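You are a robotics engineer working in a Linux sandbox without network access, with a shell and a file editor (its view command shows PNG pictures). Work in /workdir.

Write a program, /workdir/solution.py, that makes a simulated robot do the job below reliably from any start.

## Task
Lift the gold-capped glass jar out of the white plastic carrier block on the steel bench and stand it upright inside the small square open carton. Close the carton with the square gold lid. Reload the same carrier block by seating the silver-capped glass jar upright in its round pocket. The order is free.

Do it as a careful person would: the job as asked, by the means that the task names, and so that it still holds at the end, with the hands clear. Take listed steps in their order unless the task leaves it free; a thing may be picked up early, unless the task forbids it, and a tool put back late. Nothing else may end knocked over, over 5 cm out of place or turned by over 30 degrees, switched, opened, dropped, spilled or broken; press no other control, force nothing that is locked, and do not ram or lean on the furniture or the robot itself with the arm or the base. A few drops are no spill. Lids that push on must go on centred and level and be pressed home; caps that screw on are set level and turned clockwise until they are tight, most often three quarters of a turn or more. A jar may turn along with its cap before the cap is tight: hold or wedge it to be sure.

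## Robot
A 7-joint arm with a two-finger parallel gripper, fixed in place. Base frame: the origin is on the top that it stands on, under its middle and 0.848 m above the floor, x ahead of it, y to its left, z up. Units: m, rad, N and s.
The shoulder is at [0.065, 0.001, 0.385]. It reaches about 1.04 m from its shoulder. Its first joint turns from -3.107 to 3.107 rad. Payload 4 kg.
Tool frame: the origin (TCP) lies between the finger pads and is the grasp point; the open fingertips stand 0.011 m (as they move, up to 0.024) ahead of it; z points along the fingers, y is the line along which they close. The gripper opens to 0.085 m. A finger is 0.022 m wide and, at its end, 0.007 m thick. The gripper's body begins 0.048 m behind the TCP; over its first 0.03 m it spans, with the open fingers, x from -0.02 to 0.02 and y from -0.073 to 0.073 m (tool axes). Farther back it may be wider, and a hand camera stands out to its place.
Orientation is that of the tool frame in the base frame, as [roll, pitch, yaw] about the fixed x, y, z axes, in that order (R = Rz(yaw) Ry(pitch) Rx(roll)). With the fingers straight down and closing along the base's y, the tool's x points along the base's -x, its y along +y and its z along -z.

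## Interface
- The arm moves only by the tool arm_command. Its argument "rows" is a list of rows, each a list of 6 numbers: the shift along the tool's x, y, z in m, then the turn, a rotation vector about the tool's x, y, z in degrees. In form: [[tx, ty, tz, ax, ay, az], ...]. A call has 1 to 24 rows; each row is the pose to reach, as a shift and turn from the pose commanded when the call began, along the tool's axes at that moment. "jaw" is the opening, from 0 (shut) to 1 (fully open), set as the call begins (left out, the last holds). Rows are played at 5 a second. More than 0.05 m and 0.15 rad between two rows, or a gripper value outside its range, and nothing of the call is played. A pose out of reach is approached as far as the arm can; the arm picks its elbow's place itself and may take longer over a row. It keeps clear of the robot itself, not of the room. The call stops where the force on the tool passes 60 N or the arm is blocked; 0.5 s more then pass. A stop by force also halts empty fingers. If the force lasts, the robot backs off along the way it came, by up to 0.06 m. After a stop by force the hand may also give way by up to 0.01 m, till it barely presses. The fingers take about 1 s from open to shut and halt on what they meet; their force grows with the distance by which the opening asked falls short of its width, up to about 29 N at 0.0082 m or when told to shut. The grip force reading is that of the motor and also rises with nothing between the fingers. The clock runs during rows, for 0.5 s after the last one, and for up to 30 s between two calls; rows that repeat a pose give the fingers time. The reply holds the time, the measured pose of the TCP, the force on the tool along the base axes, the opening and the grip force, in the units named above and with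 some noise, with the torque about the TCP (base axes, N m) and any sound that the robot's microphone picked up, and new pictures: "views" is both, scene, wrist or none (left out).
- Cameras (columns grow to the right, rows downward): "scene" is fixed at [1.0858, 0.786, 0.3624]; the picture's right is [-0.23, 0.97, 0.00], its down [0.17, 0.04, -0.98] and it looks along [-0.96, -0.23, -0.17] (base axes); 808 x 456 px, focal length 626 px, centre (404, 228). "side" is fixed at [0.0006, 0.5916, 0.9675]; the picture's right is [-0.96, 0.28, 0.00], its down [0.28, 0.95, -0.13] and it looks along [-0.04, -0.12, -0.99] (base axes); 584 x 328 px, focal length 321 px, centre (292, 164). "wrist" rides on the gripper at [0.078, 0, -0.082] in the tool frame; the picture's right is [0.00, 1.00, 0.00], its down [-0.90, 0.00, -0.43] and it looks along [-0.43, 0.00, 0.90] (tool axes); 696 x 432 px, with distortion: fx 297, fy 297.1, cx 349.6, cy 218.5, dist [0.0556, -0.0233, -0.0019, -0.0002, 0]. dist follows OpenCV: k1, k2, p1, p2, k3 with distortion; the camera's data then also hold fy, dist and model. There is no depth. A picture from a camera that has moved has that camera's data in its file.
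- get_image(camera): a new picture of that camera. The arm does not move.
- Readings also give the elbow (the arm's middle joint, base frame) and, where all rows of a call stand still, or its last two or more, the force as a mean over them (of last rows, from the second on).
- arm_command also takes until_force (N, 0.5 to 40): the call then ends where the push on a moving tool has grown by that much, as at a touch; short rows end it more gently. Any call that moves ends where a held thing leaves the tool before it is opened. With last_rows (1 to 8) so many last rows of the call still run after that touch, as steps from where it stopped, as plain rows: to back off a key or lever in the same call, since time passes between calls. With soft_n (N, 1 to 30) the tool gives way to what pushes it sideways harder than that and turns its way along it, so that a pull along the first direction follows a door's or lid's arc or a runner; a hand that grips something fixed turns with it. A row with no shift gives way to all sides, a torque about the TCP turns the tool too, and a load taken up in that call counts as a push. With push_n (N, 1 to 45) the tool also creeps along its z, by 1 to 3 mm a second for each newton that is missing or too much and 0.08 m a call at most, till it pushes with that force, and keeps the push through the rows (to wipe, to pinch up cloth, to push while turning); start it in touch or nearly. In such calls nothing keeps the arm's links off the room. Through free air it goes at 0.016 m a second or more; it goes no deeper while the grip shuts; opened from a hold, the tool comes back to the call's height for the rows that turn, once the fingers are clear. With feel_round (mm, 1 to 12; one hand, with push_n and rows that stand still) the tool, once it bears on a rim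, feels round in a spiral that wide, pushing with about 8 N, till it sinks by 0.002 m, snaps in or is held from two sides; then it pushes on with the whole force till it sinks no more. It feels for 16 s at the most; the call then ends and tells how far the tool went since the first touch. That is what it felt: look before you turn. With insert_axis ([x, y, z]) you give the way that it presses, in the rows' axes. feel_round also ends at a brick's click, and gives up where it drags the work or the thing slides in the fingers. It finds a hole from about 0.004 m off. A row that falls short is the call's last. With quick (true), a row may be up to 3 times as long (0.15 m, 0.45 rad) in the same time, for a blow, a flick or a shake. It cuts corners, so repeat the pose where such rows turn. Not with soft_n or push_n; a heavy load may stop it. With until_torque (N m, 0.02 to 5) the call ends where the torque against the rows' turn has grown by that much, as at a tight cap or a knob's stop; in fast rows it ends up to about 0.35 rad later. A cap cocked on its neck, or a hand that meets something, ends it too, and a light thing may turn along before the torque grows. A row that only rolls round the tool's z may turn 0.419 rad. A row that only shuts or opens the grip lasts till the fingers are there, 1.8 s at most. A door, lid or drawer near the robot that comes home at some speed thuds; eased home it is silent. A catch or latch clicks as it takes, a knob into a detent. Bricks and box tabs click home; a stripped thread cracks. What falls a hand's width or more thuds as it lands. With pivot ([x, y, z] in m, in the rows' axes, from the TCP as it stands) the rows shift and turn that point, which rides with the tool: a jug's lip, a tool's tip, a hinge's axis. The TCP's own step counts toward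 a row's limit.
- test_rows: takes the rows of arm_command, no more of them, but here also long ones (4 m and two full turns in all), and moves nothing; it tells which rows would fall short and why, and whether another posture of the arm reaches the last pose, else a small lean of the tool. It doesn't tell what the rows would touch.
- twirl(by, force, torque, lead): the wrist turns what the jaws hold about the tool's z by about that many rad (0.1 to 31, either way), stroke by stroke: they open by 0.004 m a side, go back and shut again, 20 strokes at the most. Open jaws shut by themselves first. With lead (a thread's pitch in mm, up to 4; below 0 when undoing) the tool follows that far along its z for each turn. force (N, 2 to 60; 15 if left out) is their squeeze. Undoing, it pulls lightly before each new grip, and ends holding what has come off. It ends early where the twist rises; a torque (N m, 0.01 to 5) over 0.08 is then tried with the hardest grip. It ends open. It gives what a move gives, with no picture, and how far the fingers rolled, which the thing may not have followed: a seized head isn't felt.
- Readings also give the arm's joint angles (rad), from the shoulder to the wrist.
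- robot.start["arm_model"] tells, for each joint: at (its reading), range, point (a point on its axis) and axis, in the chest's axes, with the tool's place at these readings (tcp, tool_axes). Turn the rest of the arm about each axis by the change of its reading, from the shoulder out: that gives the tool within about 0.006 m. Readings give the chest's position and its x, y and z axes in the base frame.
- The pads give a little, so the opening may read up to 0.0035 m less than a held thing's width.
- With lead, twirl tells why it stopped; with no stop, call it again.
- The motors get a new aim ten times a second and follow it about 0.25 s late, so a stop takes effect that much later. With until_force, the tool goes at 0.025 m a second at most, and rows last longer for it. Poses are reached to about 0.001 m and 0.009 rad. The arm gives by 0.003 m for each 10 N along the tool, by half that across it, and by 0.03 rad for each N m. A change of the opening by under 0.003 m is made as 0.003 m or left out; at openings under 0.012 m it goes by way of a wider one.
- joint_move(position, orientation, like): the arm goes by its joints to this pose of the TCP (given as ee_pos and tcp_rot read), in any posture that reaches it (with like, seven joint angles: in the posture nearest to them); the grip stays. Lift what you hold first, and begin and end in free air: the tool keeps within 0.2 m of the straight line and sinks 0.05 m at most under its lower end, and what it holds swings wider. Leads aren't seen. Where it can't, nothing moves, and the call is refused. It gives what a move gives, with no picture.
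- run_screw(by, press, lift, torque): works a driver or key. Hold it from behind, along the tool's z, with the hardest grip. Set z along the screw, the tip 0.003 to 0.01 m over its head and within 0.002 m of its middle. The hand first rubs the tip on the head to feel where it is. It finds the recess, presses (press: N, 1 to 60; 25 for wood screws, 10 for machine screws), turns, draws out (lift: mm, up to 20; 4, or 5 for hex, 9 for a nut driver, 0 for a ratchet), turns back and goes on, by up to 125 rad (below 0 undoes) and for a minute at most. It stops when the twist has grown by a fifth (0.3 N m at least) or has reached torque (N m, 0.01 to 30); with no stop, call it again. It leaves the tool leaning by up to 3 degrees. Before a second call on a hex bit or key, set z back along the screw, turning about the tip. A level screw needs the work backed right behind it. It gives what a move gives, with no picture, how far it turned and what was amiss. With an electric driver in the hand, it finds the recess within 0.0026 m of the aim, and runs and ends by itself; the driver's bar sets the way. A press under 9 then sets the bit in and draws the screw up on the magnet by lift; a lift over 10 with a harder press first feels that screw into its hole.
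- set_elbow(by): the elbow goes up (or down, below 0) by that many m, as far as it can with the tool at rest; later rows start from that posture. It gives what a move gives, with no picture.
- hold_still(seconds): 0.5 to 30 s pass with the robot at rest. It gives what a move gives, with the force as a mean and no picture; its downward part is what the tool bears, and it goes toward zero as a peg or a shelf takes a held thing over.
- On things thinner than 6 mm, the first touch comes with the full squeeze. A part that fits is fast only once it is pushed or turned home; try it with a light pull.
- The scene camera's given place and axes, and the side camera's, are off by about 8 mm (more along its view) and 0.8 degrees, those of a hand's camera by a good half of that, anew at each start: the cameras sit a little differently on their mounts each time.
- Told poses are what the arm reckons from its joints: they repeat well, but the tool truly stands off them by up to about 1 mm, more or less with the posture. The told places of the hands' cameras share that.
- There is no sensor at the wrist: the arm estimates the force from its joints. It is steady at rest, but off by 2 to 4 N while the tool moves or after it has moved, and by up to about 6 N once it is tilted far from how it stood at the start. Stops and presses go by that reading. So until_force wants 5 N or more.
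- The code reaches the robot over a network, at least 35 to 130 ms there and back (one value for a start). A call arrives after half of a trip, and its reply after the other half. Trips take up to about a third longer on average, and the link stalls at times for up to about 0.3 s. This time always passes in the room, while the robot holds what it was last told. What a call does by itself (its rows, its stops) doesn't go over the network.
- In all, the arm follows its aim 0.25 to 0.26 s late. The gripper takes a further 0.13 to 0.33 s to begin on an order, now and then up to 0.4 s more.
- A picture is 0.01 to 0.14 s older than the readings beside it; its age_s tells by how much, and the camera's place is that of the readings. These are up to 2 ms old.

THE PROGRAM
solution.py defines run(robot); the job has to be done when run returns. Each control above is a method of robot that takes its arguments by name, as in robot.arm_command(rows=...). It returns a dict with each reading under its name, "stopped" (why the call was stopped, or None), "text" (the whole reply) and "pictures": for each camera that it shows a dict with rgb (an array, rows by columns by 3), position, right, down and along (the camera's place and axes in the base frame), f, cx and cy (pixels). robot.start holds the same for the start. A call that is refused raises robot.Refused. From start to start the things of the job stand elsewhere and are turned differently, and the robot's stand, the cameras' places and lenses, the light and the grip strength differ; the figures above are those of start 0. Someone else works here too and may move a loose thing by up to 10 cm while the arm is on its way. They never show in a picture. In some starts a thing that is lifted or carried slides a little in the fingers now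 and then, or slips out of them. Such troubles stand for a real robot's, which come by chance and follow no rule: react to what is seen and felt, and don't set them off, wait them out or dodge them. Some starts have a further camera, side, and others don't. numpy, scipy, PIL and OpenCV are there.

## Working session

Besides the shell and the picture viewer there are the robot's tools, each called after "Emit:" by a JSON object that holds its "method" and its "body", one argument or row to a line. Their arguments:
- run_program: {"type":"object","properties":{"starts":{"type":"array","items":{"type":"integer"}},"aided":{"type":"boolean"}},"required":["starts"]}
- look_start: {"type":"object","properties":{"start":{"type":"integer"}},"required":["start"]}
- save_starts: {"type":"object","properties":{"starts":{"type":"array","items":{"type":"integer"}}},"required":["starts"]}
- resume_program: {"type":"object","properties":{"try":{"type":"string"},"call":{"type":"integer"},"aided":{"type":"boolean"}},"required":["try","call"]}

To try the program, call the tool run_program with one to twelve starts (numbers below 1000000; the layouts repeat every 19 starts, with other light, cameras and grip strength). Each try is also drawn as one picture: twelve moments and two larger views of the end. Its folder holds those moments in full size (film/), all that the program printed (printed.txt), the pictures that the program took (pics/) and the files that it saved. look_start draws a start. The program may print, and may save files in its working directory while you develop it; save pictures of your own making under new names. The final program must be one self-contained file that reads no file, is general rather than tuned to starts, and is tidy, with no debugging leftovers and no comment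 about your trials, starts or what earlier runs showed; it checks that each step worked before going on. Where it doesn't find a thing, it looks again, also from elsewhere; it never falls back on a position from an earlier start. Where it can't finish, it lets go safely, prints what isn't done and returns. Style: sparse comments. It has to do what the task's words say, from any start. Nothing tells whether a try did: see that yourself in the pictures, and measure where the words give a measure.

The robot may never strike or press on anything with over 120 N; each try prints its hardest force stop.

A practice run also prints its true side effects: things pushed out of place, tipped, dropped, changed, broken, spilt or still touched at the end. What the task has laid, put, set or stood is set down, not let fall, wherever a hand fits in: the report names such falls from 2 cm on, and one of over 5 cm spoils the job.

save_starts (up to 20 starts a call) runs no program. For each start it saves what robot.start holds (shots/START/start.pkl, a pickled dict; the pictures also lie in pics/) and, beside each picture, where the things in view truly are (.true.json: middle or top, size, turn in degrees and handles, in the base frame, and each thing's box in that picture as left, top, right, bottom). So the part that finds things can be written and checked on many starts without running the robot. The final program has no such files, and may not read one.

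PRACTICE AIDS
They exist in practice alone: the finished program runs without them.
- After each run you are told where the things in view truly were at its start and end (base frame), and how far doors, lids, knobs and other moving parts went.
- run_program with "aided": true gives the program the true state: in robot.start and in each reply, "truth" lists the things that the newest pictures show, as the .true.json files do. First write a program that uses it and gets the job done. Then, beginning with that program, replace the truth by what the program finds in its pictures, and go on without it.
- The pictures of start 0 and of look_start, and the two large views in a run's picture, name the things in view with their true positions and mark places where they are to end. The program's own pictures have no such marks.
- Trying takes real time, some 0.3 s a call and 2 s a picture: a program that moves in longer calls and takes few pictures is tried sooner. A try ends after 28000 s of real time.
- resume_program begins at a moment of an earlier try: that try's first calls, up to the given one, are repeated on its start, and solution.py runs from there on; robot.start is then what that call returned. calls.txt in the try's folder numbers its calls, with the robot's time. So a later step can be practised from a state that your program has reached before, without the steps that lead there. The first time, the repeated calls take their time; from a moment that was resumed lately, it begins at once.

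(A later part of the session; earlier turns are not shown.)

```bash
cd /workdir && cat src/a_base.py src/b_see.py
```

```text
"""Packs the gold-capped jar in its carton, closes it, and reloads the carrier with the silver-capped jar."""
import cv2
import numpy as np
from scipy import fft, ndimage
from scipy.optimize import least_squares
from scipy.spatial.transform import Rotation

rad = np.radians
UP = np.array([0.0, 0.0, 1.0])
SHOULDER = np.array([0.06, 0.0, 0.385])
UPPER_ARM, FOREARM, HAND, JAW = 0.4208, 0.3144, 0.3095, 0.085
# The robot's own mast and base plate, as blocks for clearance().
MAST = (-0.053, 0.19, 0, 0, 0, 0.035, 2.0)
PLATE = (0.02, 0.05, 0, 0.12, 0.18, 0, 0.1)
# Joints 2 to 7 with the hand above the shoulder, and with it well above the bench.
FOLDED, UNFOLDED = (-1.0, 0, 1.7, 0, 1.9, 0), (0.1, 0, 1.6, 0, 1.0, 0)

JAR_R, JAR_H, CAP_H = 0.028, 0.049, 0.021
BOX_W, BOX_H, BOX_FLOOR = 0.068, 0.054, 0.003
LID_W, LID_H, LID_SEATED = 0.077, 0.016, 0.058
COLLAR_R, COLLAR_H, POCKET_FLOOR, JAR_SEATED = 0.0405, 0.089, 0.062, 0.111
BASE_L, BASE_W, BASE_H = 0.147, 0.111, 0.038
RUN_UP, TRIES = 0.06, 16

# ---------------------------------------------------------------- geometry


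def unit(az):
    return np.stack([np.cos(az), np.sin(az), np.zeros(np.shape(az))], -1)


def wrap(a, period):
    return (a + period / 2) % period - period / 2


def turn(vec):
    return cv2.Rodrigues(np.array(vec, float))[0]


def radial(p):
    p = np.asarray(p)
    return np.arctan2(p[..., 1] - SHOULDER[1], p[..., 0] - SHOULDER[0])


def at(p, z):
    return np.array([p[0], p[1], z])


def apart(p, q):
    return np.linalg.norm(p[..., :2] - q[..., :2], axis=-1)


def excess(value, limit):
    return np.maximum(value - limit, 0)


def frame(az, tilt):
    """Tool axes: fingers leaning by tilt towards az, closing level, camera on the az side."""
    z = np.sin(tilt) * unit(az) - np.cos(tilt) * UP
    x = np.cos(tilt) * unit(az) + np.sin(tilt) * UP
    return np.c_[x, np.cross(z, x), z]


def fingertip(width):
    return np.interp(width, [0, 0.03, 0.056, 0.077, 0.085], [0.0242, 0.0236, 0.0199, 0.014, 0.0109])


def circle(r, z, n, arc=np.pi):
    a = (np.arange(n // 2) + 0.5) / (n // 2) * arc - arc / 2
    normal = unit(np.r_[a, a + np.pi])
    return normal * r + z * UP, normal


def rectangle(length, width, z, n, part=0.85):
    points, normals = [], []
    for k in range(4):
        out, side = (length, width) if k % 2 == 0 else (width, length)
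        for t in np.linspace(-part, part, n // 4):
            points.append(unit(k * np.pi / 2) * out / 2 + unit((k + 1) * np.pi / 2) * t * side / 2 + z * UP)
            normals.append(unit(k * np.pi / 2))
    return np.array(points), np.array(normals)


class Pose:
    """A place with its axes, or an array of them."""

    def __init__(self, p, axes=np.eye(3)):
        self.p, self.axes = np.asarray(p, float), np.asarray(axes, float)

    def __matmul__(self, other):
        return Pose(self.p + (self.axes @ other.p[..., None])[..., 0], self.axes @ other.axes)

    def __getitem__(self, index):
        p, axes = np.broadcast_arrays(self.p[..., None], self.axes)
        return Pose(p[..., 0][index], axes[index])

    @property
    def ahead(self):
        return np.cross(UP, self.axes[..., 1])

    @property
    def lean(self):
        return np.arccos(np.clip(self.axes[..., 2, 2], -1, 1))

    def inverse(self):
        return Pose(-self.p @ self.axes, self.axes.T)

    def points(self, local):
        return self.p[..., None, :] + local @ self.axes.swapaxes(-1, -2)

    def shifted(self, shift):
        return Pose(self.p + shift, self.axes)

    def raised(self, by):
        return self.shifted(np.multiply.outer(by, UP))

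    def towards(self, goal, step):
        """Evenly spaced poses on the straight way to the goal."""
        spin = Rotation.from_matrix(goal.axes @ self.axes.T).as_rotvec()
        n = int(np.ceil(max(step, np.linalg.norm(goal.p - self.p), np.linalg.norm(spin) / 3) / step))
        return [Pose(self.p + f * (goal.p - self.p), turn(f * spin) @ self.axes) for f in np.arange(1, n + 1) / n]


def standing(top, yaw=0.0):
    return Pose(top, turn(yaw * UP))


def stack(poses):
    return Pose([q.p for q in poses], [q.axes for q in poses])


def distance(points, blocks):
    """Signed distance from upright blocks (x, y, yaw, half length, half width, rounding, height)."""
    gap = np.ones(points.shape[:-1])
    for x, y, yaw, length, width, rounding, height in blocks:
        q = np.abs((points - [x, y, 0]) @ turn(yaw * UP))[..., :2] - [length, width]
        side = np.linalg.norm(excess(q, 0), axis=-1) + np.minimum(q.max(-1), 0) - rounding
        above = points[..., 2] - height
        gap = np.minimum(gap, np.hypot(excess(side, 0), excess(above, 0)) + np.minimum(np.maximum(side, above), 0))
    return gap


def clearance(pose, spheres, blocks):
    return (distance(pose.points(spheres[:, :3]), blocks) - spheres[:, 3]).min(-1)


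def lowest(pose, spheres):
    return (pose.points(spheres[:, :3])[..., 2] - spheres[:, 3]).min(-1)


def outside(points, corners):
    """How far points lie outside the area that the corners span, seen from above."""
    ways = circle(1, 0, 36)[1].T
    return (points @ ways - (np.array(corners) @ ways).max(0)).max(-1)
from a_base import *  # build: drop

# ---------------------------------------------------------------- edge models

GREY, YELLOW = 0, 1
ALWAYS, FACING, AVERTED, INSIDE, BESIDE = range(5)
CREASE, CONTOUR, PLAIN = range(3)


class Shape:
    """Level outlines below the middle of a thing's top. Each has a channel, a sign
    (1: inner side brighter, -1: darker, 0: either) and a rule for when it shows.
    band holds points that are all lit alike."""

    def __init__(self, period, opening, *outlines, band=None):
        self.period, self.opening, self.band = period, opening, band
        self.points = np.vstack([o[0][0] for o in outlines])
        self.normals = np.vstack([o[0][1] for o in outlines])
        self.channel, self.sign, self.rule = (
            np.concatenate([np.full(len(o[0][0]), o[k]) for o in outlines]) for k in (1, 2, 3))
        self.size = np.hypot(*self.points[:, :2].T).max()

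    def shown(self, eye):
        ray = eye - self.points
        facing = np.sum(ray * self.normals, 1) > 0
        rim = self.points[:, :2] - ray[:, :2] * (self.points[:, 2] / ray[:, 2])[:, None]
        reach = np.abs(rim).max(1) if self.period == np.pi / 2 else np.hypot(*rim.T)
        middle = np.hypot(*((rim + self.points[:, :2]) / 2).T)
        beside = np.minimum(reach, middle) > COLLAR_R + 0.004
        return np.choose(self.rule, [True, facing, ~facing, reach < self.opening, beside])


CAP = Shape(0, 0,
            (circle(0.0276, 0, 48), GREY, 0, ALWAYS),
            (circle(0.0245, 0, 48), GREY, 0, ALWAYS),
            band=np.vstack([circle(r, 0, 48)[0] for r in (0.0254, 0.0267)]))
LID = Shape(np.pi / 2, 0,
            (rectangle(LID_W, LID_W, 0, 56), YELLOW, 1, AVERTED),
            (rectangle(LID_W, LID_W, 0, 56), GREY, 1, FACING),
            (rectangle(LID_W, LID_W, -LID_H, 56), YELLOW, 1, FACING))
RIM = ((rectangle(BOX_W, BOX_W, 0, 56), GREY, 0, ALWAYS),
       (rectangle(0.062, 0.062, 0, 56), GREY, -1, ALWAYS))
EMPTY_BOX = Shape(np.pi / 2, 0.030, *RIM,
                  (rectangle(0.062, 0.062, BOX_FLOOR - BOX_H, 32), GREY, -1, INSIDE))
BOX = Shape(np.pi / 2, 0, *RIM)
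BLOCK = ((rectangle(BASE_L - 0.0015, BASE_W - 0.0015, BASE_H - COLLAR_H, 80, 0.75), GREY, 0, BESIDE),)
LOADED_CARRIER = Shape(np.pi, 0, *BLOCK,
                       (circle(COLLAR_R, 0, 24, rad(100)), GREY, 1, FACING),
                       (circle(0.0276, JAR_SEATED - COLLAR_H, 24), GREY, 0, ALWAYS),
                       (circle(0.0245, JAR_SEATED - COLLAR_H, 24), GREY, 0, ALWAYS))
EMPTY_CARRIER = Shape(np.pi, 0.028, *BLOCK,
                      (circle(COLLAR_R, 0, 40, rad(100)), GREY, 1, ALWAYS),
                      (circle(0.0297, 0, 32, rad(100)), GREY, -1, ALWAYS),
                      (circle(0.0286, POCKET_FLOOR - COLLAR_H, 48), GREY, -1, INSIDE))


# ---------------------------------------------------------------- pictures

def sample(image, uv):
    uv = np.asarray(uv, np.float32)
    flat = uv.reshape(len(uv), -1, 2)
    out = cv2.remap(image, flat[..., 0], flat[..., 1], cv2.INTER_LINEAR)
    return out.reshape(uv.shape[:-1] + image.shape[2:])


class View:
    """A picture with its camera. mount is the hand camera's error: a turn and a shift in its own axes."""

    def __init__(self, picture, mount=None):
        self.picture = picture
        self.mount = np.zeros(6) if mount is None else mount
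        u, _, vt = np.linalg.svd(np.array([picture['right'], picture['down'], picture['along']]).T)
        self.told_axes, self.told_eye = u @ vt, np.array(picture['position'])
        self.rgb = np.asarray(picture['rgb'], np.float32)
        r, g, b = np.moveaxis(cv2.GaussianBlur(self.rgb, (0, 0), 0.7) + 12, 2, 0)
        self.grey = 120 * np.log((r + g + b) / 3 + 30)
        self.yellow = cv2.GaussianBlur(100 * np.log((r + g) / (2 * b)), (0, 0), 0.7)
        self.slopes = np.dstack([cv2.Sobel(c, cv2.CV_32F, dx, 1 - dx, scale=0.125)
                                 for c in (self.grey, self.yellow) for dx in (1, 0)])
        self.hand = None
        self.free = np.zeros(self.grey.shape, np.float32)
        self.free[3:-3, 3:-3] = 1

    @property
    def eye(self):
        return self.told_eye + self.told_axes @ self.mount[3:]

    @property
    def axes(self):
        return self.told_axes @ turn(self.mount[:3])

    def project(self, points):
        p = self.picture
        c = (points - self.eye) @ self.axes
        depth = np.maximum(c[..., 2], 1e-3)
        x, y = np.clip(c[..., 0] / depth, -1.6, 1.6), np.clip(c[..., 1] / depth, -1.2, 1.2)
        k1, k2, p1, p2, k3 = p.get('dist', np.zeros(5))
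        r2 = x * x + y * y
        gain = 1 + r2 * (k1 + r2 * (k2 + r2 * k3))
        u = p['f'] * (x * gain + 2 * p1 * x * y + p2 * (r2 + 2 * x * x)) + p['cx']
        v = p.get('fy', p['f']) * (y * gain + p1 * (r2 + 2 * y * y) + 2 * p2 * x * y) + p['cy']
        return np.where(c[..., 2:] > 0.01, np.stack([u, v], -1), -99)

    def cast(self, uv, z):
        """Where a pixel's ray meets the level z."""
        p = self.picture
        lens = np.array([[p['f'], 0, p['cx']], [0, p.get('fy', p['f']), p['cy']], [0, 0, 1]])
        x, y = cv2.undistortPoints(np.float64(uv).reshape(1, 1, 2), lens, p.get('dist', np.zeros(5)))[0, 0]
        ray = self.axes @ [x, y, 1]
        return self.eye + ray * (z - self.eye[2]) / min(ray[2], -0.02)

    def hide(self, points, margin):
        hull = cv2.convexHull(np.round(self.project(points)).astype(np.int32))
        cv2.fillConvexPoly(self.free, hull, 0)
        cv2.polylines(self.free, [hull], True, 0, 2 * margin)

    def hide_fingers(self, hand, width):
        self.hand = hand
        tip, y = fingertip(width), width / 2
        pad = [(0.011, y, tip), (0.011, y + 0.008, tip), (0.011, y, tip - 0.04), (0.012, y + 0.02, tip - 0.04)]
        link = [(0.018, y + 0.004, tip - 0.04), (0.018, y + 0.028, tip - 0.045), (0.02, 0.012, -0.075),
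                (0.02, 0.07, -0.065)]
        for part in (pad, link):
            for side in (-1, 1):
                corners = np.array([(s * x, side * y, z) for x, y, z in part for s in (-1, 1)])
                self.hide(hand.points(corners), 6 if self.mount.any() else 22)
        self.free[-14:] = 0

    def discount(self, shape, pose):
        """Wipes out the edges of a thing that is known to stand there."""
        uv, _, _, seen = self.outline(shape, pose)
        for pixel in np.round(uv[seen]).astype(int).tolist():
            cv2.circle(self.slopes, pixel, 3, 0, -1)

    def busy(self, points):
        """The share of the points that lie on edges; near 0 on the bare bench."""
        uv = self.project(points)
        free = sample(self.free, uv) > 0.99
        return np.sum(free & (np.linalg.norm(sample(self.slopes, uv)[..., :2], axis=-1) > 3), -1) / (free.sum(-1) + 1)

    def grain(self, channel, blur):
        """The direction of the edges around each pixel, as a doubled angle's cosine and sine."""
        g = self.slopes[..., 2 * channel:2 * channel + 2] @ [1, 1j]
        field = g * g / (np.abs(g) ** 2 + 2)
        return cv2.GaussianBlur(np.float32(np.dstack([field.real, field.imag])), (0, 0), blur)

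    def outline(self, shape, pose):
        """The shape's points in the picture, their outward normals there, and which of them show."""
        points = pose.points(shape.points)
        uv = self.project(points)
        along = self.project(points + 1e-4 * np.cross(UP, shape.normals) @ pose.axes.T) - uv
        normal = along[:, ::-1] * [-1, 1] / (np.linalg.norm(along, axis=1)[:, None] + 1e-9)
        shown = shape.shown((self.eye - pose.p) @ pose.axes)
        return uv, normal, shown, shown & (sample(self.free, uv) > 0.99)

    def edges(self, shape, uv, normal, offsets):
        """Edge strength and edge likeness (-1 to 1) at offsets along the normals."""
        slopes = sample(self.slopes, uv[:, None] + offsets[:, None] * normal[:, None])
        g = np.where(shape.channel[:, None, None] == GREY, slopes[..., :2], slopes[..., 2:])
        across = -np.sum(g * normal[:, None], 2)
        power = np.sum(g * g, 2)
        across = np.where(shape.sign[:, None] == 0, np.abs(across), np.maximum(across * shape.sign[:, None], 0))
        return across, np.maximum(2 * across ** 2 - power, -0.3 * power) / (power + 1.5)

    def match(self, shape, pose):
        """How well the shape fits there (up to 1), and the share of it that is in sight."""
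        uv, normal, shown, seen = self.outline(shape, pose)
        if seen.sum() < 8:
            return 0.0, 0.0
        likeness = self.edges(shape, uv, normal, np.array([-0.6, 0, 0.6]))[1].max(1)
        score = float(likeness[seen].mean())
        if shape.band is not None:
            uv = self.project(pose.points(shape.band))
            grey = sample(self.grey, uv)[sample(self.free, uv) > 0.99]
            score -= 0.02 * np.abs(grey - np.median(grey)).mean() - 0.08 if len(grey) else 0
        return score, seen.sum() / shown.sum()

    def fit(self, shape, place, start, spread, spans):
        """Moves the numbers that place() turns into a pose until the shape lies on the picture's edges."""
        x, spread = np.array(start, float), np.array(spread, float)
        for span in spans:
            uv, normal, _, seen = self.outline(shape, place(x))
            offsets = np.arange(-span, span + 0.1, 0.25)
            strength, likeness = self.edges(shape, uv, normal, offsets)
            peak = (strength >= np.roll(strength, 1, 1)) & (strength > np.roll(strength, -1, 1))
            peak[:, [0, -1]] = False
            merit = peak * np.maximum(likeness, 0) * strength ** 0.3 * np.exp(-(offsets / span) ** 2)
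            best = merit.argmax(1)
            rows = np.arange(len(uv))
            weight = seen * peak[rows, best] * np.maximum(likeness[rows, best], 0)
            slope = np.array([np.sum((self.outline(shape, place(x + 0.01 * step))[0] - uv) * normal, 1) * 100
                              for step in np.diag(spread)]).T
            move = np.zeros(len(x))
            for _ in range(4):
                w = weight / (1 + ((offsets[best] - slope @ move) / (0.3 * span)) ** 2)
                move = np.linalg.solve(slope.T * w @ slope + np.eye(len(x)),
                                       slope.T * w @ offsets[best] - (x - start) / spread)
            x += move * spread
        return x

    def settle(self, shape, place, starts, spread):
        """The best fit that can be reached from any of the starts."""
        def merit(x):
            return self.match(shape, place(x))[0]

        starts = sorted(starts, key=merit, reverse=True)[:3]
        spans = (4, 3, 2, 2) if shape.band is None else (2, 2, 1.5)
        return max((self.fit(shape, place, x, spread, spans) for x in starts), key=merit)

    def search(self, shape, z, around, radius, count):
        """The best fitting places (x, y, yaw) of an upright shape with its top at z."""
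        cell = np.clip(np.linalg.norm(self.eye - at(around, z)) / 380, 0.0006, 0.002)
        n = fft.next_fast_len(int(2 * (radius + shape.size) / cell) + 4)
        line = (np.arange(n) - n // 2) * cell
        xs, ys = np.meshgrid(around[0] + line, around[1] + line, indexing='ij')
        used = np.isin(shape.rule, (ALWAYS, AVERTED, BESIDE))
        layers = []
        for level in np.unique(shape.points[used, 2]):
            pick = used & (shape.points[:, 2] == level)
            uv = self.project(np.dstack([xs, ys, np.full_like(xs, z + level)]))
            plane = sample((self.grey, self.yellow)[shape.channel[pick][0]], uv)
            g = cv2.Sobel(plane, cv2.CV_32F, 0, 1, scale=0.125) + 1j * cv2.Sobel(plane, cv2.CV_32F, 1, 0, scale=0.125)
            field = ndimage.gaussian_filter(g * g / (np.abs(g) ** 2 + 2) * (sample(self.free, uv) > 0.99), 0.7)
            layers.append((pick, fft.fft2(field.astype(np.complex64))))
        best, yaws = np.full((n, n), -1.0), np.zeros((n, n))
        for yaw in np.arange(0, shape.period + 1e-6, 0.003 / shape.size):
            total = 0
            for pick, spectrum in layers:
                i, j = np.round(shape.points[pick] @ turn(yaw * UP).T / cell).astype(int)[:, :2].T
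                normal = shape.normals[pick] @ turn(yaw * UP).T
                kernel = np.zeros((n, n), np.complex64)
                np.add.at(kernel, (i, j), (normal[:, 0] + 1j * normal[:, 1]) ** 2)
                total = total + spectrum * np.conj(fft.fft2(kernel))
            score = fft.ifft2(total).real / used.sum()
            yaws[score > best] = yaw
            best = np.maximum(best, score)
        peaks = (best == ndimage.maximum_filter(best, int(0.008 / cell))) & (best > 0.1)
        peaks &= np.hypot(xs - around[0], ys - around[1]) < radius
        order = np.argsort(-best[peaks])[:count]
        return np.c_[xs[peaks], ys[peaks], yaws[peaks]][order]

    def find(self, shape, z, around, radius, count=6):
        """Sightings of an upright shape, the best first."""
        found = []
        for x, y, yaw in self.search(shape, z, around, radius, count):
            top = np.array([x, y, z])
            ray = top - self.eye
            basis = np.c_[np.eye(3)[:, :2], ray]

            def place(v):
                return standing(top + basis @ v[:3], v[3])

            steps = np.arange(-2, 3) * 0.0018 if shape.band is None else np.arange(-4, 5) * 0.0012
            starts = [(dx, dy, 0, yaw) for dx in steps for dy in steps]
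            v = self.settle(shape, place, starts, [0.005, 0.005, 0.002 / np.linalg.norm(ray), 0.1])
            found.append(Sighting(self, shape, z, place(v)))
        return sorted(found, key=lambda s: -s.score * min(1, s.share / 0.8))


class Sighting:
    """An upright shape as one view shows it; it follows later corrections of the camera's mount."""

    def __init__(self, view, shape, z, pose):
        self.view, self.shape, self.z = view, shape, z
        self.score, self.share = view.match(shape, pose)
        self.local = (pose.p - view.eye) @ view.axes
        self.heading = pose.axes[:, 0] @ view.axes

    @property
    def top(self):
        ray = self.view.axes @ self.local
        return self.view.eye + ray * (self.z - self.view.eye[2]) / ray[2]

    @property
    def height(self):
        """The top's height as told by its size in the picture."""
        return (self.view.eye + self.view.axes @ self.local)[2]

    @property
    def yaw(self):
        x, y, _ = self.view.axes @ self.heading
        return np.arctan2(y, x)

    def tint(self, inner, outer):
        """Median yellowness of a ring around the top's middle."""
        points = np.vstack([circle(r, 0, 24)[0] for r in np.linspace(inner, outer, 4)])
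        uv = self.view.project(self.top + points)
        values = sample(self.view.yellow, uv)[sample(self.view.free, uv) > 0.99]
        return float(np.median(values)) if len(values) else 0.0


def calibrate(mount, groups):
    """Sets the mount so that the sightings within each group, of one thing at one place, agree."""
    groups = [g for g in groups if g]

    def errors(x):
        axes, out = turn(x[:3]), [x[:3] / 0.008, x[3:6] / 0.004]
        for k, group in enumerate(groups):
            for s in group:
                local = ((at(x[6 + 2 * k:], s.z) - s.view.told_eye) @ s.view.told_axes - x[3:6]) @ axes
                reach = np.linalg.norm(s.local)
                ray = s.local / reach
                out.append(np.cross(local, ray) / (0.0005 + 0.0015 * reach))
                out.append([(local @ ray - reach) / (0.0007 + 0.06 * reach ** 2)])
        return np.concatenate(out)

    start = np.concatenate([mount] + [g[-1].top[:2] for g in groups])
    mount[:] = least_squares(errors, start, loss='soft_l1', f_scale=1.5, x_scale=0.001).x[:6]


# ---------------------------------------------------------------- things in any pose

class Solid:
    """Short lines on a convex body, in groups of (points, directions, one face, other face, kind).
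    A crease shows with either face, a contour with just one; plain lines run over even parts of the top."""

    def __init__(self, channel, hull, core, *groups):
        self.channel, self.hull, self.core = channel, hull, np.array([core])
        *parts, kind = map(np.vstack, zip(*[np.broadcast_arrays(*g[:4], [g[4]]) for g in groups]))
        self.parts, self.kind = np.float32(parts), kind[:, 0]
        self.middle = (parts[0].max(0) + parts[0].min(0)) / 2
        self.width, self.height = np.ptp(hull, axis=0)[1:]

    def lines(self, view, poses, plain):
        """Where the lines lie in the picture, their directions there, and their lengths if they face the camera."""
        pick = (self.kind == PLAIN) == plain
        points, directions, one, other = self.parts[:, pick]
        ray = np.float32((view.eye - poses.p)[:, None] @ poses.axes) - points
        one, other = np.sum(ray * one, 2) > 0, np.sum(ray * other, 2) > 0
        uv = view.project(poses.points(points))
        along = (view.project(poses.points(points + 0.001 * directions)) - uv) @ [1, 1j] + 1e-9
        shown = (one ^ other) | (one & (self.kind[pick] != CONTOUR))
        return uv, along / np.abs(along), shown * np.abs(along)

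    def match(self, views, poses, blur=0.7):
        """How well each of the poses fits the views, up to 1."""
        total, weight = np.zeros(len(poses.p)), np.full(len(poses.p), 5.0)
        for view in views:
            grain = view.grain(self.channel, blur)
            for part in (slice(k, k + 500) for k in range(0, len(total), 500)):
                uv, along, shown = self.lines(view, poses[part], False)
                free = sample(view.free, uv)
                total[part] -= np.sum(shown * free * np.real(sample(grain, uv) @ [1, -1j] * along ** 2), 1)
                weight[part] += np.sum(shown * (0.5 + 0.5 * free), 1)
        return total / weight

    def roughness(self, views, pose):
        total = weight = 2.0
        for view in views:
            uv, along, shown = self.lines(view, pose[None], True)
            shown *= sample(view.free, uv)
            slope = np.abs(np.real(sample(view.slopes, uv)[..., :2] @ [1, -1j] * along))
            total, weight = total + np.sum(shown * np.minimum(slope, 6)), weight + shown.sum()
        return total / weight

    def bottom(self, poses):
        return poses.p[:, 2] + (poses.axes[:, 2] @ self.hull.T).min(1)

    def sunk(self, poses, blocks):
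        return excess(-self.bottom(poses), 0.002) + excess(-clearance(poses, self.core, blocks), 0.003)

    def scatter(self, spot, blocks, n=60000):
        """Poses near the spot in which it may rest: flat or on its side on the bench, or any way against a block."""
        rng = np.random.default_rng(0)
        free = np.arange(n) % 3 > 0
        lean = np.where(free, np.arccos(rng.uniform(-1, 1, n)), rng.choice([0, 0.5, 0.5, 0.5, 1], n) * np.pi)
        angles = np.c_[rng.uniform(0, 6.3, n), lean, free * rng.uniform(0, 6.3, n)]
        poses = Pose(at(spot, 0) + rng.uniform(-0.06, 0.06, (n, 3)) * [1, 1, 0],
                     Rotation.from_euler('ZYZ', angles).as_matrix()) @ Pose(-self.middle)
        poses = poses.raised(free * rng.uniform(0, 0.1, n) - self.bottom(poses))
        touching = clearance(poses, np.c_[self.hull, np.zeros(len(self.hull))], blocks) < 0.012
        return poses[(self.sunk(poses, blocks) < 0.003) & (touching | ~free)]

    def anneal(self, views, poses, steps, blocks):
        """Shakes the best poses by ever smaller steps; none may sink into the bench or the blocks."""
        rng = np.random.default_rng(0)
        for step in steps:
            merit = self.match(views, poses, 0.5 + 500 * step) - 40 * self.sunk(poses, blocks)
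            best = np.argsort(-merit)[:int(4 + 1.2e7 * step ** 2)]
            shake = step * rng.normal(size=(1200, 6)) * (np.arange(1200) >= len(best))[:, None]
            nudge = Pose(self.middle + 0.5 * shake[:, :3], Rotation.from_rotvec(30 * shake[:, 3:]).as_matrix())
            poses = poses[np.resize(best, 1200)] @ nudge @ Pose(-self.middle)
        return merit[best[0]], poses[0]

    def locate(self, views, spot, blocks, axis):
        """Score and pose of the best fit near the spot. Its top is the plainer end, in doubt the one towards axis."""
        steps = 0.004 * 0.75 ** np.arange(10)
        fits = [self.anneal(views, self.scatter(spot, blocks), steps, blocks)]
        for spread, first in ((0.02, 2), (0.001, 6)):
            flips = Pose(2 * self.middle + np.outer(np.linspace(-spread, spread, 200), UP), np.diag([1, -1, -1]))
            fits.append(self.anneal(views, (max(fits, key=lambda fit: fit[0])[1] @ flips)[:], steps[first:], blocks))
        note('  locate', [(round(s, 2), round(self.roughness(views, q), 1), q.p.round(3).tolist(), round(np.degrees(q.lean))) for s, q in fits])  # dev
        return max(fits, key=lambda fit: fit[0] - 0.1 * self.roughness(views, fit[1]) + 0.08 * axis @ fit[1].axes[:, 2])


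def jar_solid(n=24):
    """The glass hardly shows, so the lines are those of the cap."""
    rim, out = circle(JAR_R, 0, n)
    along = np.cross(UP, out)
    half, edge = np.tan(np.pi / n) * along, JAR_R * unit(np.arange(16) * np.pi / 8)
    return Solid(GREY, np.vstack([edge, edge - JAR_H * UP]), (0, 0, -JAR_H / 2, JAR_H / 2),
                 (0.0276 * out, along, out, UP, CREASE), (0.0245 * out, along, UP, UP, CREASE),
                 (rim - 0.004 * UP, along, out, out, CREASE),
                 (rim - CAP_H * UP, along, out, -UP, CREASE), (0.025 * out - CAP_H * UP, along, -UP, -UP, CREASE),
                 *[(rim - z * UP, UP, out + half, out - half, CONTOUR) for z in (0.004, 0.0105, 0.017)],
                 (0.0276 * out - 0.002 * UP, along, out, out, PLAIN), (0.018 * out, along, UP, UP, PLAIN))


def lid_solid():
    rim, out = rectangle(LID_W, LID_W, 0, 28)
    along = np.cross(UP, out)
    corners, edge = (out + along)[::7] * LID_W / 2, rectangle(LID_W, LID_W, 0, 20, 1)[0]
    return Solid(YELLOW, np.vstack([edge, edge - LID_H * UP]), (0, 0, 0, 0),
                 (rim, along, out, UP, CONTOUR), (rim - LID_H * UP, along, out, -UP, CONTOUR),
                 *[(corners - z * UP, UP, out[::7], along[::7], CONTOUR) for z in (0.005, 0.011)],
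                 *[(rim * k, out, UP, UP, PLAIN) for k in (0.84, 0.92)])
```

```bash
cd /workdir && cat src/c_arm.py src/d_bench.py | head -c 29000
```

```text
from b_see import *  # build: drop

# ---------------------------------------------------------------- the arm


class Setback(Exception):
    """A step did not go as it should."""


class Slipped(Setback):
    """The held thing has left the fingers."""


class Declined(Setback):
    """The robot has refused a call, and nothing has moved."""


def wrist(hand):
    return hand.p - HAND * hand.axes[..., 2]


def strain(hand):
    """Grows as the wrist comes too far from the shoulder or too near, or bends too much; infinite out of reach."""
    way = wrist(hand) - SHOULDER
    d = np.linalg.norm(way, axis=-1)
    inner = np.arccos(np.clip((d ** 2 + FOREARM ** 2 - UPPER_ARM ** 2) / (2 * d * FOREARM), -1, 1))
    pitch = (np.arcsin(way[..., 2] / d) - inner)[..., None]
    forearm = np.cos(pitch) * unit(radial(wrist(hand))) + np.sin(pitch) * UP
    bend = np.arccos(np.clip(np.sum(forearm * hand.axes[..., 2], -1), -1, 1))
    return np.where((d > 0.729) | (d < 0.26) | (bend > 1.95), np.inf,
                    40 * excess(d, 0.7) + 10 * excess(0.34, d) + 3 * excess(bend, 1.7))


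def hand_spheres(width):
    tip, y = fingertip(width), width / 2
    finger = [(0.007, y + 0.0035, tip - 0.004, 0.004), (-0.007, y + 0.0035, tip - 0.004, 0.004),
              (0, y + 0.005, tip - 0.016, 0.011), (0, y + 0.009, tip - 0.032, 0.014),
              (0, max(y + 0.01, 0.03), -0.045, 0.024), (0, 0.048, -0.07, 0.025)]
    body = [(0, 0, -0.085, 0.04), (0, 0, -0.12, 0.043), (0, 0, -0.16, 0.047), (0, 0, -0.2, 0.048),
            (0, 0, -0.25, 0.05), (0, 0, -0.31, 0.055), (0.078, 0, -0.095, 0.032), (0.055, 0, -0.17, 0.045),
            (-0.038, 0, -0.1, 0.021)]
    return np.array([(x, side * y, z, r) for x, y, z, r in finger for side in (-1, 1)] + body)


class Arm:
    """pose is where the hand is meant to be, aim what the robot's rows count from, and hand what it reads."""

    def __init__(self, robot):
        self.robot, self.reply = robot, robot.start
        self.model = {name: np.array(value) for name, value in robot.start['arm_model'].items()}
        self.mount = np.zeros(6)
        self.pose = self.aim = self.hand

    @property
    def hand(self):
        return Pose(self.reply['ee_pos'], Rotation.from_euler('xyz', self.reply['tcp_rot']).as_matrix())

    @property
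    def angles(self):
        return np.array(self.reply['joint angles'])

    @property
    def width(self):
        return self.reply['width']

    def chain(self, angles):
        """The places of the joints and the hand's pose at these angles."""
        model = self.model
        points, axes = np.vstack([model['point'], model['tcp']]), model['tool_axes'].T
        for k in reversed(range(len(angles))):
            spin = turn(model['axis'][k] * (angles[k] - model['at'][k]))
            points[k + 1:] = points[k] + (points[k + 1:] - points[k]) @ spin.T
            axes = spin @ axes
        points += self.reply['chest position']
        return points[:-1], Pose(points[-1], axes)

    def posture(self, goal):
        """Joint angles for the pose: elbow up, clear of the mast, and the wrist far from its limits."""
        def errors(angles):
            joints, hand = self.chain(angles)
            links = np.linspace(joints[[1, 3]], joints[[3, 5]], 9).reshape(-1, 3)
            return np.r_[(hand.p - goal.p) / 0.001, (hand.axes - goal.axes).ravel() / 0.01,
                         angles[2::2] * [1, 0.3, 0.3], 0.2 * (angles - self.angles)[4:],
                         excess(0.115, apart(links, np.array(MAST))) / 0.01]

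        facing = min(radial(wrist(goal)), radial(MAST) - 0.6)
        fits = [least_squares(errors, [facing, 1, 0, 1.2, 0, bend, 0], bounds=0.97 * self.model['range'].T, ftol=1e-3)
                for bend in (0.8, -0.8)]
        return min(fits, key=lambda fit: fit.cost).x

    def call(self, control, **arguments):
        """Tells whether the arm was stopped on its way."""
        try:
            self.reply = getattr(self.robot, control)(**arguments)
        except self.robot.Refused as refusal:
            raise Declined(f'the robot refused a move ({refusal})') from refusal
        self.pose = self.aim = self.hand
        stop = self.reply['stopped'] or ''
        if stop: note('  STOP', stop[:110], self.hand.p, self.reply['force'], self.reply.get('sound', ''))  # dev
        if 'left the tool' in stop:
            raise Slipped('it slipped out of the fingers')
        return bool(stop)

    def play(self, poses, **options):
        steps = self.aim.inverse() @ stack(poses)
        rows = np.c_[steps.p, Rotation.from_matrix(steps.axes).as_rotvec(degrees=True)].tolist()
        stopped, goal, hand = self.call('arm_command', rows=rows, **options), poses[-1], self.hand
        note('  play', goal.p, (hand.p - goal.p) * 1e3, self.reply['force'], self.width, self.reply['gripper_force'], self.reply.get('sound', ''))  # dev
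        if not stopped and np.linalg.norm(goal.p - hand.p) < 0.003:
            spin = Rotation.from_matrix(goal.axes @ hand.axes.T).as_rotvec()
            self.pose, self.aim = goal, Pose((hand.p + goal.p) / 2, turn(spin / 2) @ hand.axes)
        return stopped

    def move(self, goal, step=0.02, rest=0):
        """Goes straight to the goal."""
        for _ in range(4):
            if self.play((self.pose.towards(goal, step) + [goal] * rest)[:24]):
                raise Setback('the arm was stopped on its way')
            if np.linalg.norm(self.hand.p - goal.p) < 0.003 and np.abs(self.hand.axes - goal.axes).max() < 0.03:
                return
        raise Setback('the arm did not get there')

    def rise(self, z):
        """Goes straight up to that height, or as far as the arm can."""
        lifts = np.arange(z - self.pose.p[2], 0.005, -0.01)
        lifts = lifts[strain(self.pose.raised(lifts)) < 1]
        if len(lifts):
            self.play(self.pose.towards(self.pose.raised(lifts[0]), 0.03)[:24])

    def route(self, angles):
        """Joint angles on the way to these; every fifth is a stop, since longer joint moves stray from the line."""
        stops = int(np.abs(angles - self.angles).max() / 0.33) + 1
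        return np.linspace(self.angles, angles, 5 * stops + 1)

    def bend(self, angles, hand):
        if self.call('joint_move', position=hand.p.tolist(), like=angles.tolist(),
                     orientation=Rotation.from_matrix(hand.axes).as_euler('xyz').tolist()):
            raise Setback('the arm was stopped on its way')

    def follow(self, route, hands):
        """Goes by the joints, which keeps the elbow up; straight where the robot finds no such way."""
        for k in range(5, len(route), 5):
            try:
                self.bend(route[k], hands[k])
            except Declined:
                note('  declined', hands[k].p, route[k].round(2))  # dev
                self.move(hands[k])
        note('  follow', len(route) // 5, self.hand.p, np.round(self.angles, 2), np.abs(self.angles - route[-1]).max().round(2), self.reply['time_s'])  # dev

    def swing(self, goal):
        """Goes to a pose high above the bench; failing the direct way, by one that the robot finds."""
        route = self.route(self.posture(goal))
        try:
            self.follow(route, [self.chain(angles)[1] for angles in route])
        except Setback:
            self.bend(route[-1], goal)

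    def pass_mast(self, bearing):
        """If the robot's mast stands between the arm and that direction, folds the arm back to get past it."""
        mast = radial(MAST)
        if self.angles[0] > mast > bearing:
            for angles in np.array([[mast + 0.6, *FOLDED], [bearing - 0.3, *FOLDED], [bearing - 0.3, *UNFOLDED]]):
                self.bend(angles, self.chain(angles)[1])

    def stay(self, rows, **options):
        """Keeps still; gives the force on the tool."""
        before = self.pose, self.aim
        if not self.call('arm_command', rows=[[0.0] * 6] * rows, **options):
            self.pose, self.aim = before
        return np.array(self.reply.get('mean force', self.reply['force']))

    def feel(self, goal, force):
        """Moves slowly until something pushes back; gives the distance left to the goal."""
        way = goal.p - self.pose.p
        way /= np.linalg.norm(way) + 1e-9
        idle, left = self.stay(2), np.inf
        for _ in range(6):
            poses = self.pose.towards(goal, 0.004)[:24]
            stopped = self.play(poses, until_force=force)
            if not stopped:
                self.pose = self.aim = poses[-1]
            before, left = left, (goal.p - self.hand.p) @ way
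            if left < 0.001 or (not stopped and len(poses) < 24):
                break
            # The force reading drifts in motion, so a touch has to last or to recur at the same place.
            if stopped and (before - left < 0.0007 or (idle - self.stay(2)) @ way > 0.4 * force):
                break
        return max(left, 0)

    def wiggle(self):
        """Presses down lightly and feels round until what is held sinks in."""
        self.call('arm_command', rows=[[0.0] * 6] * 3, push_n=9, feel_round=3,
                  insert_axis=(-UP @ self.aim.axes).tolist())
        note('  wiggle', self.reply['text'][-300:].replace('\n', '; '), self.hand.p)  # dev

    def jaw(self, width):
        self.stay(1, jaw=float(min(width / JAW, 1)))
        note('  jaw', width, self.width, self.reply['gripper_force'])  # dev

    def squeeze(self):
        """The grip force, averaged against its noise."""
        forces = [self.reply['gripper_force']]
        for _ in range(2):
            self.stay(1)
            forces.append(self.reply['gripper_force'])
        note('  squeeze', forces)  # dev
        return np.mean(forces)

    def look(self):
        self.stay(2, views='wrist')
        view = View(self.reply['pictures']['wrist'], self.mount)
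        view.hide_fingers(self.hand, self.width)
        return view
from c_arm import *  # build: drop

# ---------------------------------------------------------------- what stands where


class Thing:
    """pose is that of the middle of its top; while it is not found, that is where to look first.
    home is where it was first seen, seat the thing that it sits in or on."""

    def __init__(self, name, shape, z, solid=None):
        self.name, self.shape, self.solid = name, shape, solid
        self.pose, self.home, self.seat = Pose(z * UP), None, None
        self.found = self.checked = False
        self.sightings, self.tries, self.searches = [], 0, 0
        self.turns = stack([standing(0 * UP, a) for a in np.arange(0, 6.28, shape.period or rad(10))])

    @property
    def top(self):
        return self.pose.p

    @property
    def z(self):
        return self.pose.p[2]

    @property
    def yaw(self):
        return np.arctan2(self.pose.axes[1, 0], self.pose.axes[0, 0])

    @property
    def hull(self):
        return self.pose.points(self.solid.hull)

    @property
    def upright(self):
        return self.pose.lean < 0.01


def in_a_row(sighting):
    """Whether a box has a twin right beside it, as the cells of a tray have."""
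    twins = [s for s in sighting.view.find(BOX, sighting.z, sighting.top, 0.075, 5) if s.score > 0.5 and s.share > 0.6]
    offsets = [np.sort(np.abs((s.top - sighting.top) @ turn(sighting.yaw * UP))) for s in twins]
    return any(across < 0.006 and along > 0.05 for _, across, along in offsets)


def credible(sighting, share):
    shape, reach = sighting.shape, np.linalg.norm(sighting.local)
    return (sighting.score > (0.8 if shape is LID else 0.62) and sighting.share > share
            and abs(sighting.height - sighting.z) < 0.005 + 0.1 * reach ** 2
            and (shape is not LID or sighting.tint(0.005, 0.03) > sighting.tint(0.07, 0.09) + 15))


def crossing(sightings):
    """The point nearest to the sightings' rays, and how far it lies from them."""
    rays = [s.view.axes @ s.local / np.linalg.norm(s.local) for s in sightings]
    across = [np.eye(3) - np.outer(r, r) for r in rays]
    point = np.linalg.lstsq(np.vstack(across), np.concatenate([a @ s.view.eye for a, s in zip(across, sightings)]),
                            rcond=None)[0]
    return point, max(np.linalg.norm(a @ (point - s.view.eye)) for a, s in zip(across, sightings))


def ring(inner, outer):
    return np.vstack([circle(r, 0, 60)[0] for r in np.linspace(inner, outer, 11)])


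def rank(views, shape, z):
    """Groups of sightings in several wide views that may be one lone thing of that shape, the likeliest first."""
    found = [v.find(shape, z, v.cast((v.picture['cx'], 0.8 * v.picture['cy']), z), 0.42, 16 if shape is CAP else 8)
             for v in views]
    found = [[s for s in f if s.score > 0.5 and s.share > 0.5 and apart(s.top, SHOULDER) < 1.05] for f in found]
    around, ranked = ring(shape.size + 0.008, shape.size + 0.028), []
    for seed in sum(found, []):
        group = [max(near, key=lambda s: s.score) for f in found
                 if (near := [s for s in f if apart(s.top, seed.top) < 0.015])]
        if any(set(group) & set(other) for _, other in ranked):
            continue
        point, miss = crossing(group) if len(group) > 1 else (at(seed.top, z + 0.02), 0)
        merit = np.mean([s.score - 0.6 * s.view.busy(at(s.top, 0.6 * z) + around) for s in group])
        ranked.append((merit - 8 * abs(point[2] - z) - 20 * miss, group))
    ranked.sort(key=lambda r: -r[0])
    note('rank', z, [(round(m, 2), len(g), g[-1].top[:2].round(3).tolist()) for m, g in ranked[:3]])  # dev
    return [group for merit, group in ranked[:3] if merit > max(0.4, ranked[0][0] - 0.15)]


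def novelties(before, after, around):
    """Places where the later views show edges that the earlier ones did not, the nearest first."""
    line = np.linspace(-0.4, 0.4, 201)
    grid = at(around, 0.03) + np.stack(np.meshgrid(line, line, [0], indexing='ij'), -1)[:, :, 0]
    total, weight = 0, 0.5
    for old, new in zip(before, after):
        was, now = (np.minimum(np.linalg.norm(v.slopes, axis=2), 6) for v in (old, new))
        free = sample(new.free, new.project(grid)) * sample(old.free, old.project(grid))
        fresh = sample(now, new.project(grid)) - sample(ndimage.maximum_filter(was, 5), old.project(grid))
        total, weight = total + free * excess(fresh, 0.5), weight + free
    change = ndimage.gaussian_filter(total / weight, 6)
    peaks = grid[(change == ndimage.maximum_filter(change, 21)) & (change > 0.08)]
    return sorted(peaks, key=lambda p: apart(p, around))


def lid_bearing(pictures):
    """The direction in which the fixed cameras show the gold lid, if they do."""
    found = []
    for picture in pictures.values():
        view = View(picture)
        mask = (view.yellow > np.median(view.yellow) + 20).astype(np.uint8)
        _, _, stats, middles = cv2.connectedComponentsWithStats(mask)
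        for k in np.argsort(-stats[:, 4])[1:10]:
            spot = view.cast(middles[k], LID_H / 2)
            if stats[k, 4] > 60 and 0.25 < apart(spot, SHOULDER) < 1.1:
                found += [s for s in view.find(LID, LID_H, spot, 0.06, 2) if s.score > 0.6 and s.share > 0.8]
    return radial(max(found, key=lambda s: s.score).top) if found else None


class Bench:
    """Keeps track of the things, and moves the hand among them."""

    def __init__(self, robot):
        self.arm = Arm(robot)
        self.carrier = Thing('carrier block', LOADED_CARRIER, COLLAR_H)
        self.carton = Thing('carton', EMPTY_BOX, BOX_H)
        self.lid = Thing('lid', LID, LID_H, lid_solid())
        self.gold = Thing('gold-capped jar', CAP, JAR_SEATED, jar_solid())
        self.silver = Thing('silver-capped jar', CAP, JAR_H, jar_solid())
        self.things = (self.lid, self.carton, self.carrier, self.gold, self.silver)
        self.gold.seat, self.gold.checked = self.carrier, True
        self.groups, self.first, self.wide, self.view, self.held = [], [], [], None, None
        self.bearing = lid_bearing(robot.start['pictures'])
        if self.bearing is None:
            self.bearing = radial(self.arm.hand.p)

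    def put(self, thing, pose, seat=None, found=True):
        thing.pose, thing.seat, thing.found, thing.checked, thing.sightings = pose, seat, found, False, []
        seats = (self.gold.seat, self.silver.seat)
        self.carton.shape = BOX if self.carton in seats else EMPTY_BOX
        self.carrier.shape = LOADED_CARRIER if self.carrier in seats else EMPTY_CARRIER

    def lose(self, thing, why):
        self.put(thing, thing.pose, found=False)
        return Setback(f'the {thing.name} {why}')

    def seated(self, thing, target):
        z = JAR_SEATED if target is self.carrier else LID_SEATED if thing is self.lid else JAR_H + BOX_FLOOR
        return standing(at(target.top, z), target.yaw)

    def homes(self):
        return [t.home for t in self.things if t.home is not None]

    def blocks(self, *without):
        out = [MAST, PLATE]
        for t in self.things:
            if not t.found or t in without or (self.held and t is self.held.thing):
                continue
            x, y, z = t.top
            if not t.upright:
                middle = t.hull.mean(0)
                out.append((*middle[:2], 0, 0, 0, apart(t.hull, middle).max(), t.hull[:, 2].max()))
            elif t is self.carrier:
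                out += [(x, y, t.yaw, BASE_L / 2, BASE_W / 2, 0, BASE_H + 0.003), (x, y, 0, 0, 0, COLLAR_R, z)]
            elif t.shape is CAP:
                out.append((x, y, 0, 0, 0, JAR_R, z))
            else:
                half = (LID_W if t is self.lid else BOX_W) / 2
                out.append((x, y, t.yaw, half, half, 0, z))
        return out

    def walls(self):
        """The blocks, but with the carton and the pocket's mouth hollow."""
        carton, carrier, out = self.carton, self.carrier, self.blocks(self.carton, self.carrier)
        if carton.found:
            out += [(*(carton.top + (BOX_W / 2 - 0.0015) * unit(a))[:2], a, 0.0015, BOX_W / 2, 0, BOX_H)
                    for a in carton.yaw + np.arange(4) * np.pi / 2]
        if carrier.found:
            x, y, _ = carrier.top
            out += [(x, y, carrier.yaw, BASE_L / 2, BASE_W / 2, 0, BASE_H), (x, y, 0, 0, 0, COLLAR_R, COLLAR_H - 0.016)]
            out += [(x, y, 0, 0, 0, 0.005, z) for x, y, z in carrier.pose.points(circle(0.035, 0, 10, rad(100))[0])]
        return out

    def spheres(self):
        hand = hand_spheres(self.arm.width)
        return np.vstack([hand, self.held.spheres()]) if self.held else hand

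    def effort(self, hands, width, *without):
        """How awkward these poses are: reach, room for the hand, and a wrist that strays from the things' area."""
        spheres = hand_spheres(width)
        possible = (hands.lean > rad(109)) & (lowest(hands, spheres) > 0.001)
        cost, hands = np.full(possible.shape, np.inf), hands[possible]
        gap = clearance(hands, spheres, self.blocks(*without))
        swing = np.arccos(np.clip(np.sum(hands.ahead * unit(radial(hands.p)), -1), -1, 1))
        cost[possible] = (np.maximum(strain(hands), strain(hands.raised(0.05))) + 0.5 * swing ** 2
                          + 0.3 * (np.pi - hands.lean) + np.where(gap < 0.002, np.inf, 100 * excess(0.02, gap))
                          + 60 * excess(outside(wrist(hands), [SHOULDER] + self.homes()), 0.15))
        return cost

    def travel(self, goal):
        """Goes to the goal by the lowest way that is clear: up, across and down."""
        arm, spheres, blocks = self.arm, self.spheres(), self.blocks()
        here = arm.pose
        near = apart(here.p, goal.p) < 0.14 and np.abs(here.axes - goal.axes).max() < 0.2
        if near:
            way, ends = stack([here] + here.towards(goal, 0.005)), stack([here, goal])
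            margin = min(0.012, clearance(ends, spheres, blocks).min() - 0.002)
            floor = min(0.04, lowest(ends, spheres).min() - 0.002)
        else:
            route = arm.route(arm.posture(goal))
            way, margin, floor = stack([arm.chain(q)[1] for q in route[:-1]] + [goal]), 0.025, 0.065
        lifts = np.mgrid[0:0.2:0.01, 0:0.2:0.01].reshape(2, -1).T
        ways = way.raised(np.linspace(*lifts.T, len(way.p)).T)
        faults = (excess(margin, clearance(ways, spheres, blocks)) + excess(floor, lowest(ways, spheres))
                  + 0.001 * np.isinf(strain(ways)))
        k = np.argmin(lifts.sum(1) + 100 * faults.sum(1))
        note('travel', near, lifts[k], round(faults[k].sum(), 3))  # dev
        if lifts[k, 0]:
            arm.move(here.raised(lifts[k, 0]))
        if not near:
            arm.follow(route, ways[k])
        elif lifts[k, 1]:
            arm.move(ways[k][-1])
        arm.move(goal, 0.012, rest=1)

    def look(self):
        self.view = self.arm.look()
        if self.held:
            self.held.check(self.view)
        return self.view

    def vantage(self, thing, near, lift):
        """A clear pose, turned like near and close to it, from which the hand's camera sees the thing."""
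        back, side, up = np.mgrid[-0.04:0.241:0.02, -0.12:0.121:0.04, lift:lift + 0.221:0.02].reshape(3, -1)
        shifts = np.outer(-back, near.ahead) + np.outer(side, near.axes[:, 1]) + np.outer(up, UP)
        hands = near.shifted(shifts)
        points = thing.pose.points(np.vstack([thing.shape.points[::3], circle(0.75 * thing.shape.size + 0.012, 0, 12)[0]]))
        as_now = self.view.hand.points((points - hands.p[:, None]) @ near.axes)
        hidden = 1 - sample(self.view.free, self.view.project(as_now)).mean(1)
        spheres = self.spheres()
        gap = np.minimum(clearance(hands, spheres, self.blocks()), lowest(hands, spheres) - 0.04)
        cost = (np.linalg.norm(shifts * [1, 1, 2 if self.held else 1], axis=1) + np.abs(side) + 1.5 * hidden
                + 100 * excess(0.011, gap) + 0.02 * strain(hands))
        if np.isinf(cost.min()):
            raise Setback(f'the {thing.name} is out of reach')
        return hands[cost.argmin()]

    def overhead(self, spot, reach, swing, tilt=rad(15)):
        """A pose, turned about as asked, whose camera is that far from the spot and looks at it."""
        swings, tilts = rad(np.mgrid[-60:61:7.5, 15:66:5].reshape(2, -1))
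        hands = Pose(spot, [frame(radial(spot) + s, t) for s, t in zip(swings, tilts)])
        hands = hands @ Pose([0.24 * reach - 0.078, 0, 0.083 - 0.97 * reach])
        cost = self.effort(hands, JAW) + 2 * (np.abs(swings - swing) + np.abs(tilts - tilt))
        if np.isinf(cost.min()):
            raise Setback('a place to look at is out of reach')
        return hands[cost.argmin()]

    def sighting(self, thing, radius, share):
        """The upright thing in the newest picture, within that radius of where it was."""
        found = self.view.find(thing.shape, thing.z, thing.top, radius, 2 if radius < 0.02 else 8)
        note('spot', thing.name, radius, [(s.top[:2].round(4).tolist(), round(s.score, 2), round(s.share, 2), round((s.height - s.z) * 1e3, 1)) for s in found[:2]])  # dev
        others = [t.top for t in self.things if t is not thing and t.shape is thing.shape and t.found]
        for seen in found:
            doubtful = thing is self.carton and not (thing.found and apart(seen.top, thing.top) < 0.012)
            if credible(seen, share) and all(apart(seen.top, p) > 0.03 for p in others):
                if not (doubtful and in_a_row(seen)):
                    return seen
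        return None

    def spot(self, thing, radius=0.012, share=0.6):
        """Updates the thing from the newest picture; gives how far it has moved, infinity if it isn't seen."""
        seen = self.sighting(thing, radius, share)
        if not seen:
            return np.inf
        moved = apart(seen.top, thing.top)
        if thing.shape.period:
            moved += abs(wrap(seen.yaw - thing.yaw, thing.shape.period)) * thing.shape.size
        if moved > 0.007:
            thing.sightings = []
            for other in self.things:
                if (other.checked and other.seat is thing) or (thing.checked and thing.seat is other):
                    other.pose, other.sightings = other.pose.shifted(seen.top - thing.top), []
        self.record(thing, [seen])
        return moved

    def record(self, thing, sightings):
        if not thing.sightings:
            self.groups.append(thing.sightings)
        thing.sightings += sightings
        if not self.held:
            calibrate(self.arm.mount, self.groups[-10:])
        thing.pose = standing(sightings[-1].top, sightings[-1].yaw if thing.shape.period else thing.yaw)

    def observe(self, thing, near, lift=0.0):
        """Finds the upright thing again from close by; gives how far it has moved."""
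        for higher, back, radii in ((0, 0, (0.012, 0.13)), (0.14, 0.04, (0.012, 0.15))):
            self.travel(self.vantage(thing, near.shifted(-back * near.ahead), lift + higher))
            self.look()
            for radius in radii:
                if np.isfinite(moved := self.spot(thing, radius)):
                    return moved
        raise self.lose(thing, 'is not where it was')

    def survey(self, bearing):
        """Three wide views of the bench in that direction, from well above everything."""
        self.arm.pass_mast(bearing)
        self.arm.rise(0.47)
        self.wide = []
        for reach, side, swing in ((0.48, 0.12, -10), (0.55, -0.07, 20), (0.65, 0.08, -5)):
            place = at(SHOULDER, 0.47) + reach * unit(bearing) + side * unit(bearing + np.pi / 2)
            self.arm.swing(Pose(place, frame(bearing + rad(swing), rad(28))))
            self.wide.append(self.look())

    def discover(self, things):
        """Finds these things standing upright anywhere on the bench."""
        bearing = self.bearing
        for offset in (0, 20, -20, 65, -65):
            things = [t for t in things if not t.found]
            if not things:
                break
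            self.survey(bearing + rad(offset))
            guesses = {thing: rank(self.wide, thing.shape, thing.z) for thing in things}
            if not self.first and any(guesses.values()):
                self.first, self.bearing = self.wide, bearing + rad(offset)
            for thing in filter(guesses.get, things):
                thing.sightings, thing.found = [], True
                self.record(thing, guesses[thing][0])
            for k, thing in enumerate(filter(guesses.get, things)):
                thing.found = False
                self.verify(thing, guesses[thing], rad(35) * (-1) ** k)
            note('mount', self.arm.mount * 1e3, [(t.name, t.top, np.degrees(t.yaw).round()) for t in self.things])  # dev
        if self.carrier.found and self.gold.home is None:
            self.gold.pose, self.gold.home, self.gold.found = self.seated(self.gold, self.carrier), self.carrier.top, True

    def verify(self, thing, groups, swing):
        """Looks closely at the places where the thing may stand until it is seen at one."""
        for group in groups:
            thing.pose = standing(group[-1].top, group[-1].yaw)
            for side in (swing, -swing):
                self.travel(self.overhead(thing.top, 0.26, side))
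                self.look()
                if any(np.isfinite(self.spot(thing, radius)) for radius in (0.012, 0.13)):
                    thing.found, thing.home = True, thing.top if thing.home is None else thing.home
                    return
            thing.sightings.clear()
            thing.sightings = []

    def identify(self, thing, spot, views):
        """Score and pose of a jar or the lid at rest near the spot; from 0.58 on the score leaves no doubt."""
        solid = thing.solid
        near = [t for t in self.things if t.found and t.upright and apart(t.top, spot) < 0.16]
        for other in near if thing.shape is CAP else ():
            if other.shape in (EMPTY_BOX, EMPTY_CARRIER):
                seat = self.seated(thing, other)
                score, pose = solid.anneal(views, seat[None], (0.002, 0.001, 0.0005), [])
                note('  seat', other.name, round(score, 2), np.degrees(pose.lean).round())  # dev
                if score > 0.65 and np.linalg.norm(pose.p - seat.p) < 0.006:
                    return score, seat
            # Other things' edges can pass for part of a jar.
            for view in views:
                found = [s for s in view.find(other.shape, other.z, other.top, 0.012, 2) if s.score > 0.5]
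                view.discount(other.shape, standing(found[0].top, found[0].yaw) if found else other.pose)
        score, pose = solid.locate(views, spot, self.walls(), thing.pose.axes[:, 2])
        crowded = distance(pose.points(solid.hull), self.blocks()).min() < 0.01
        expected = np.linalg.norm(pose.p - thing.top) < 0.015 and pose.axes[:, 2] @ thing.pose.axes[:, 2] > 0.9
        note('examine', thing.name, spot, round(score, 2), crowded, pose.p, np.degrees(pose.lean).round())  # dev
        return score + 0.1 * expected - (0.2 if thing is self.lid else 0.05 * crowded), pose

    def examine(sel
```

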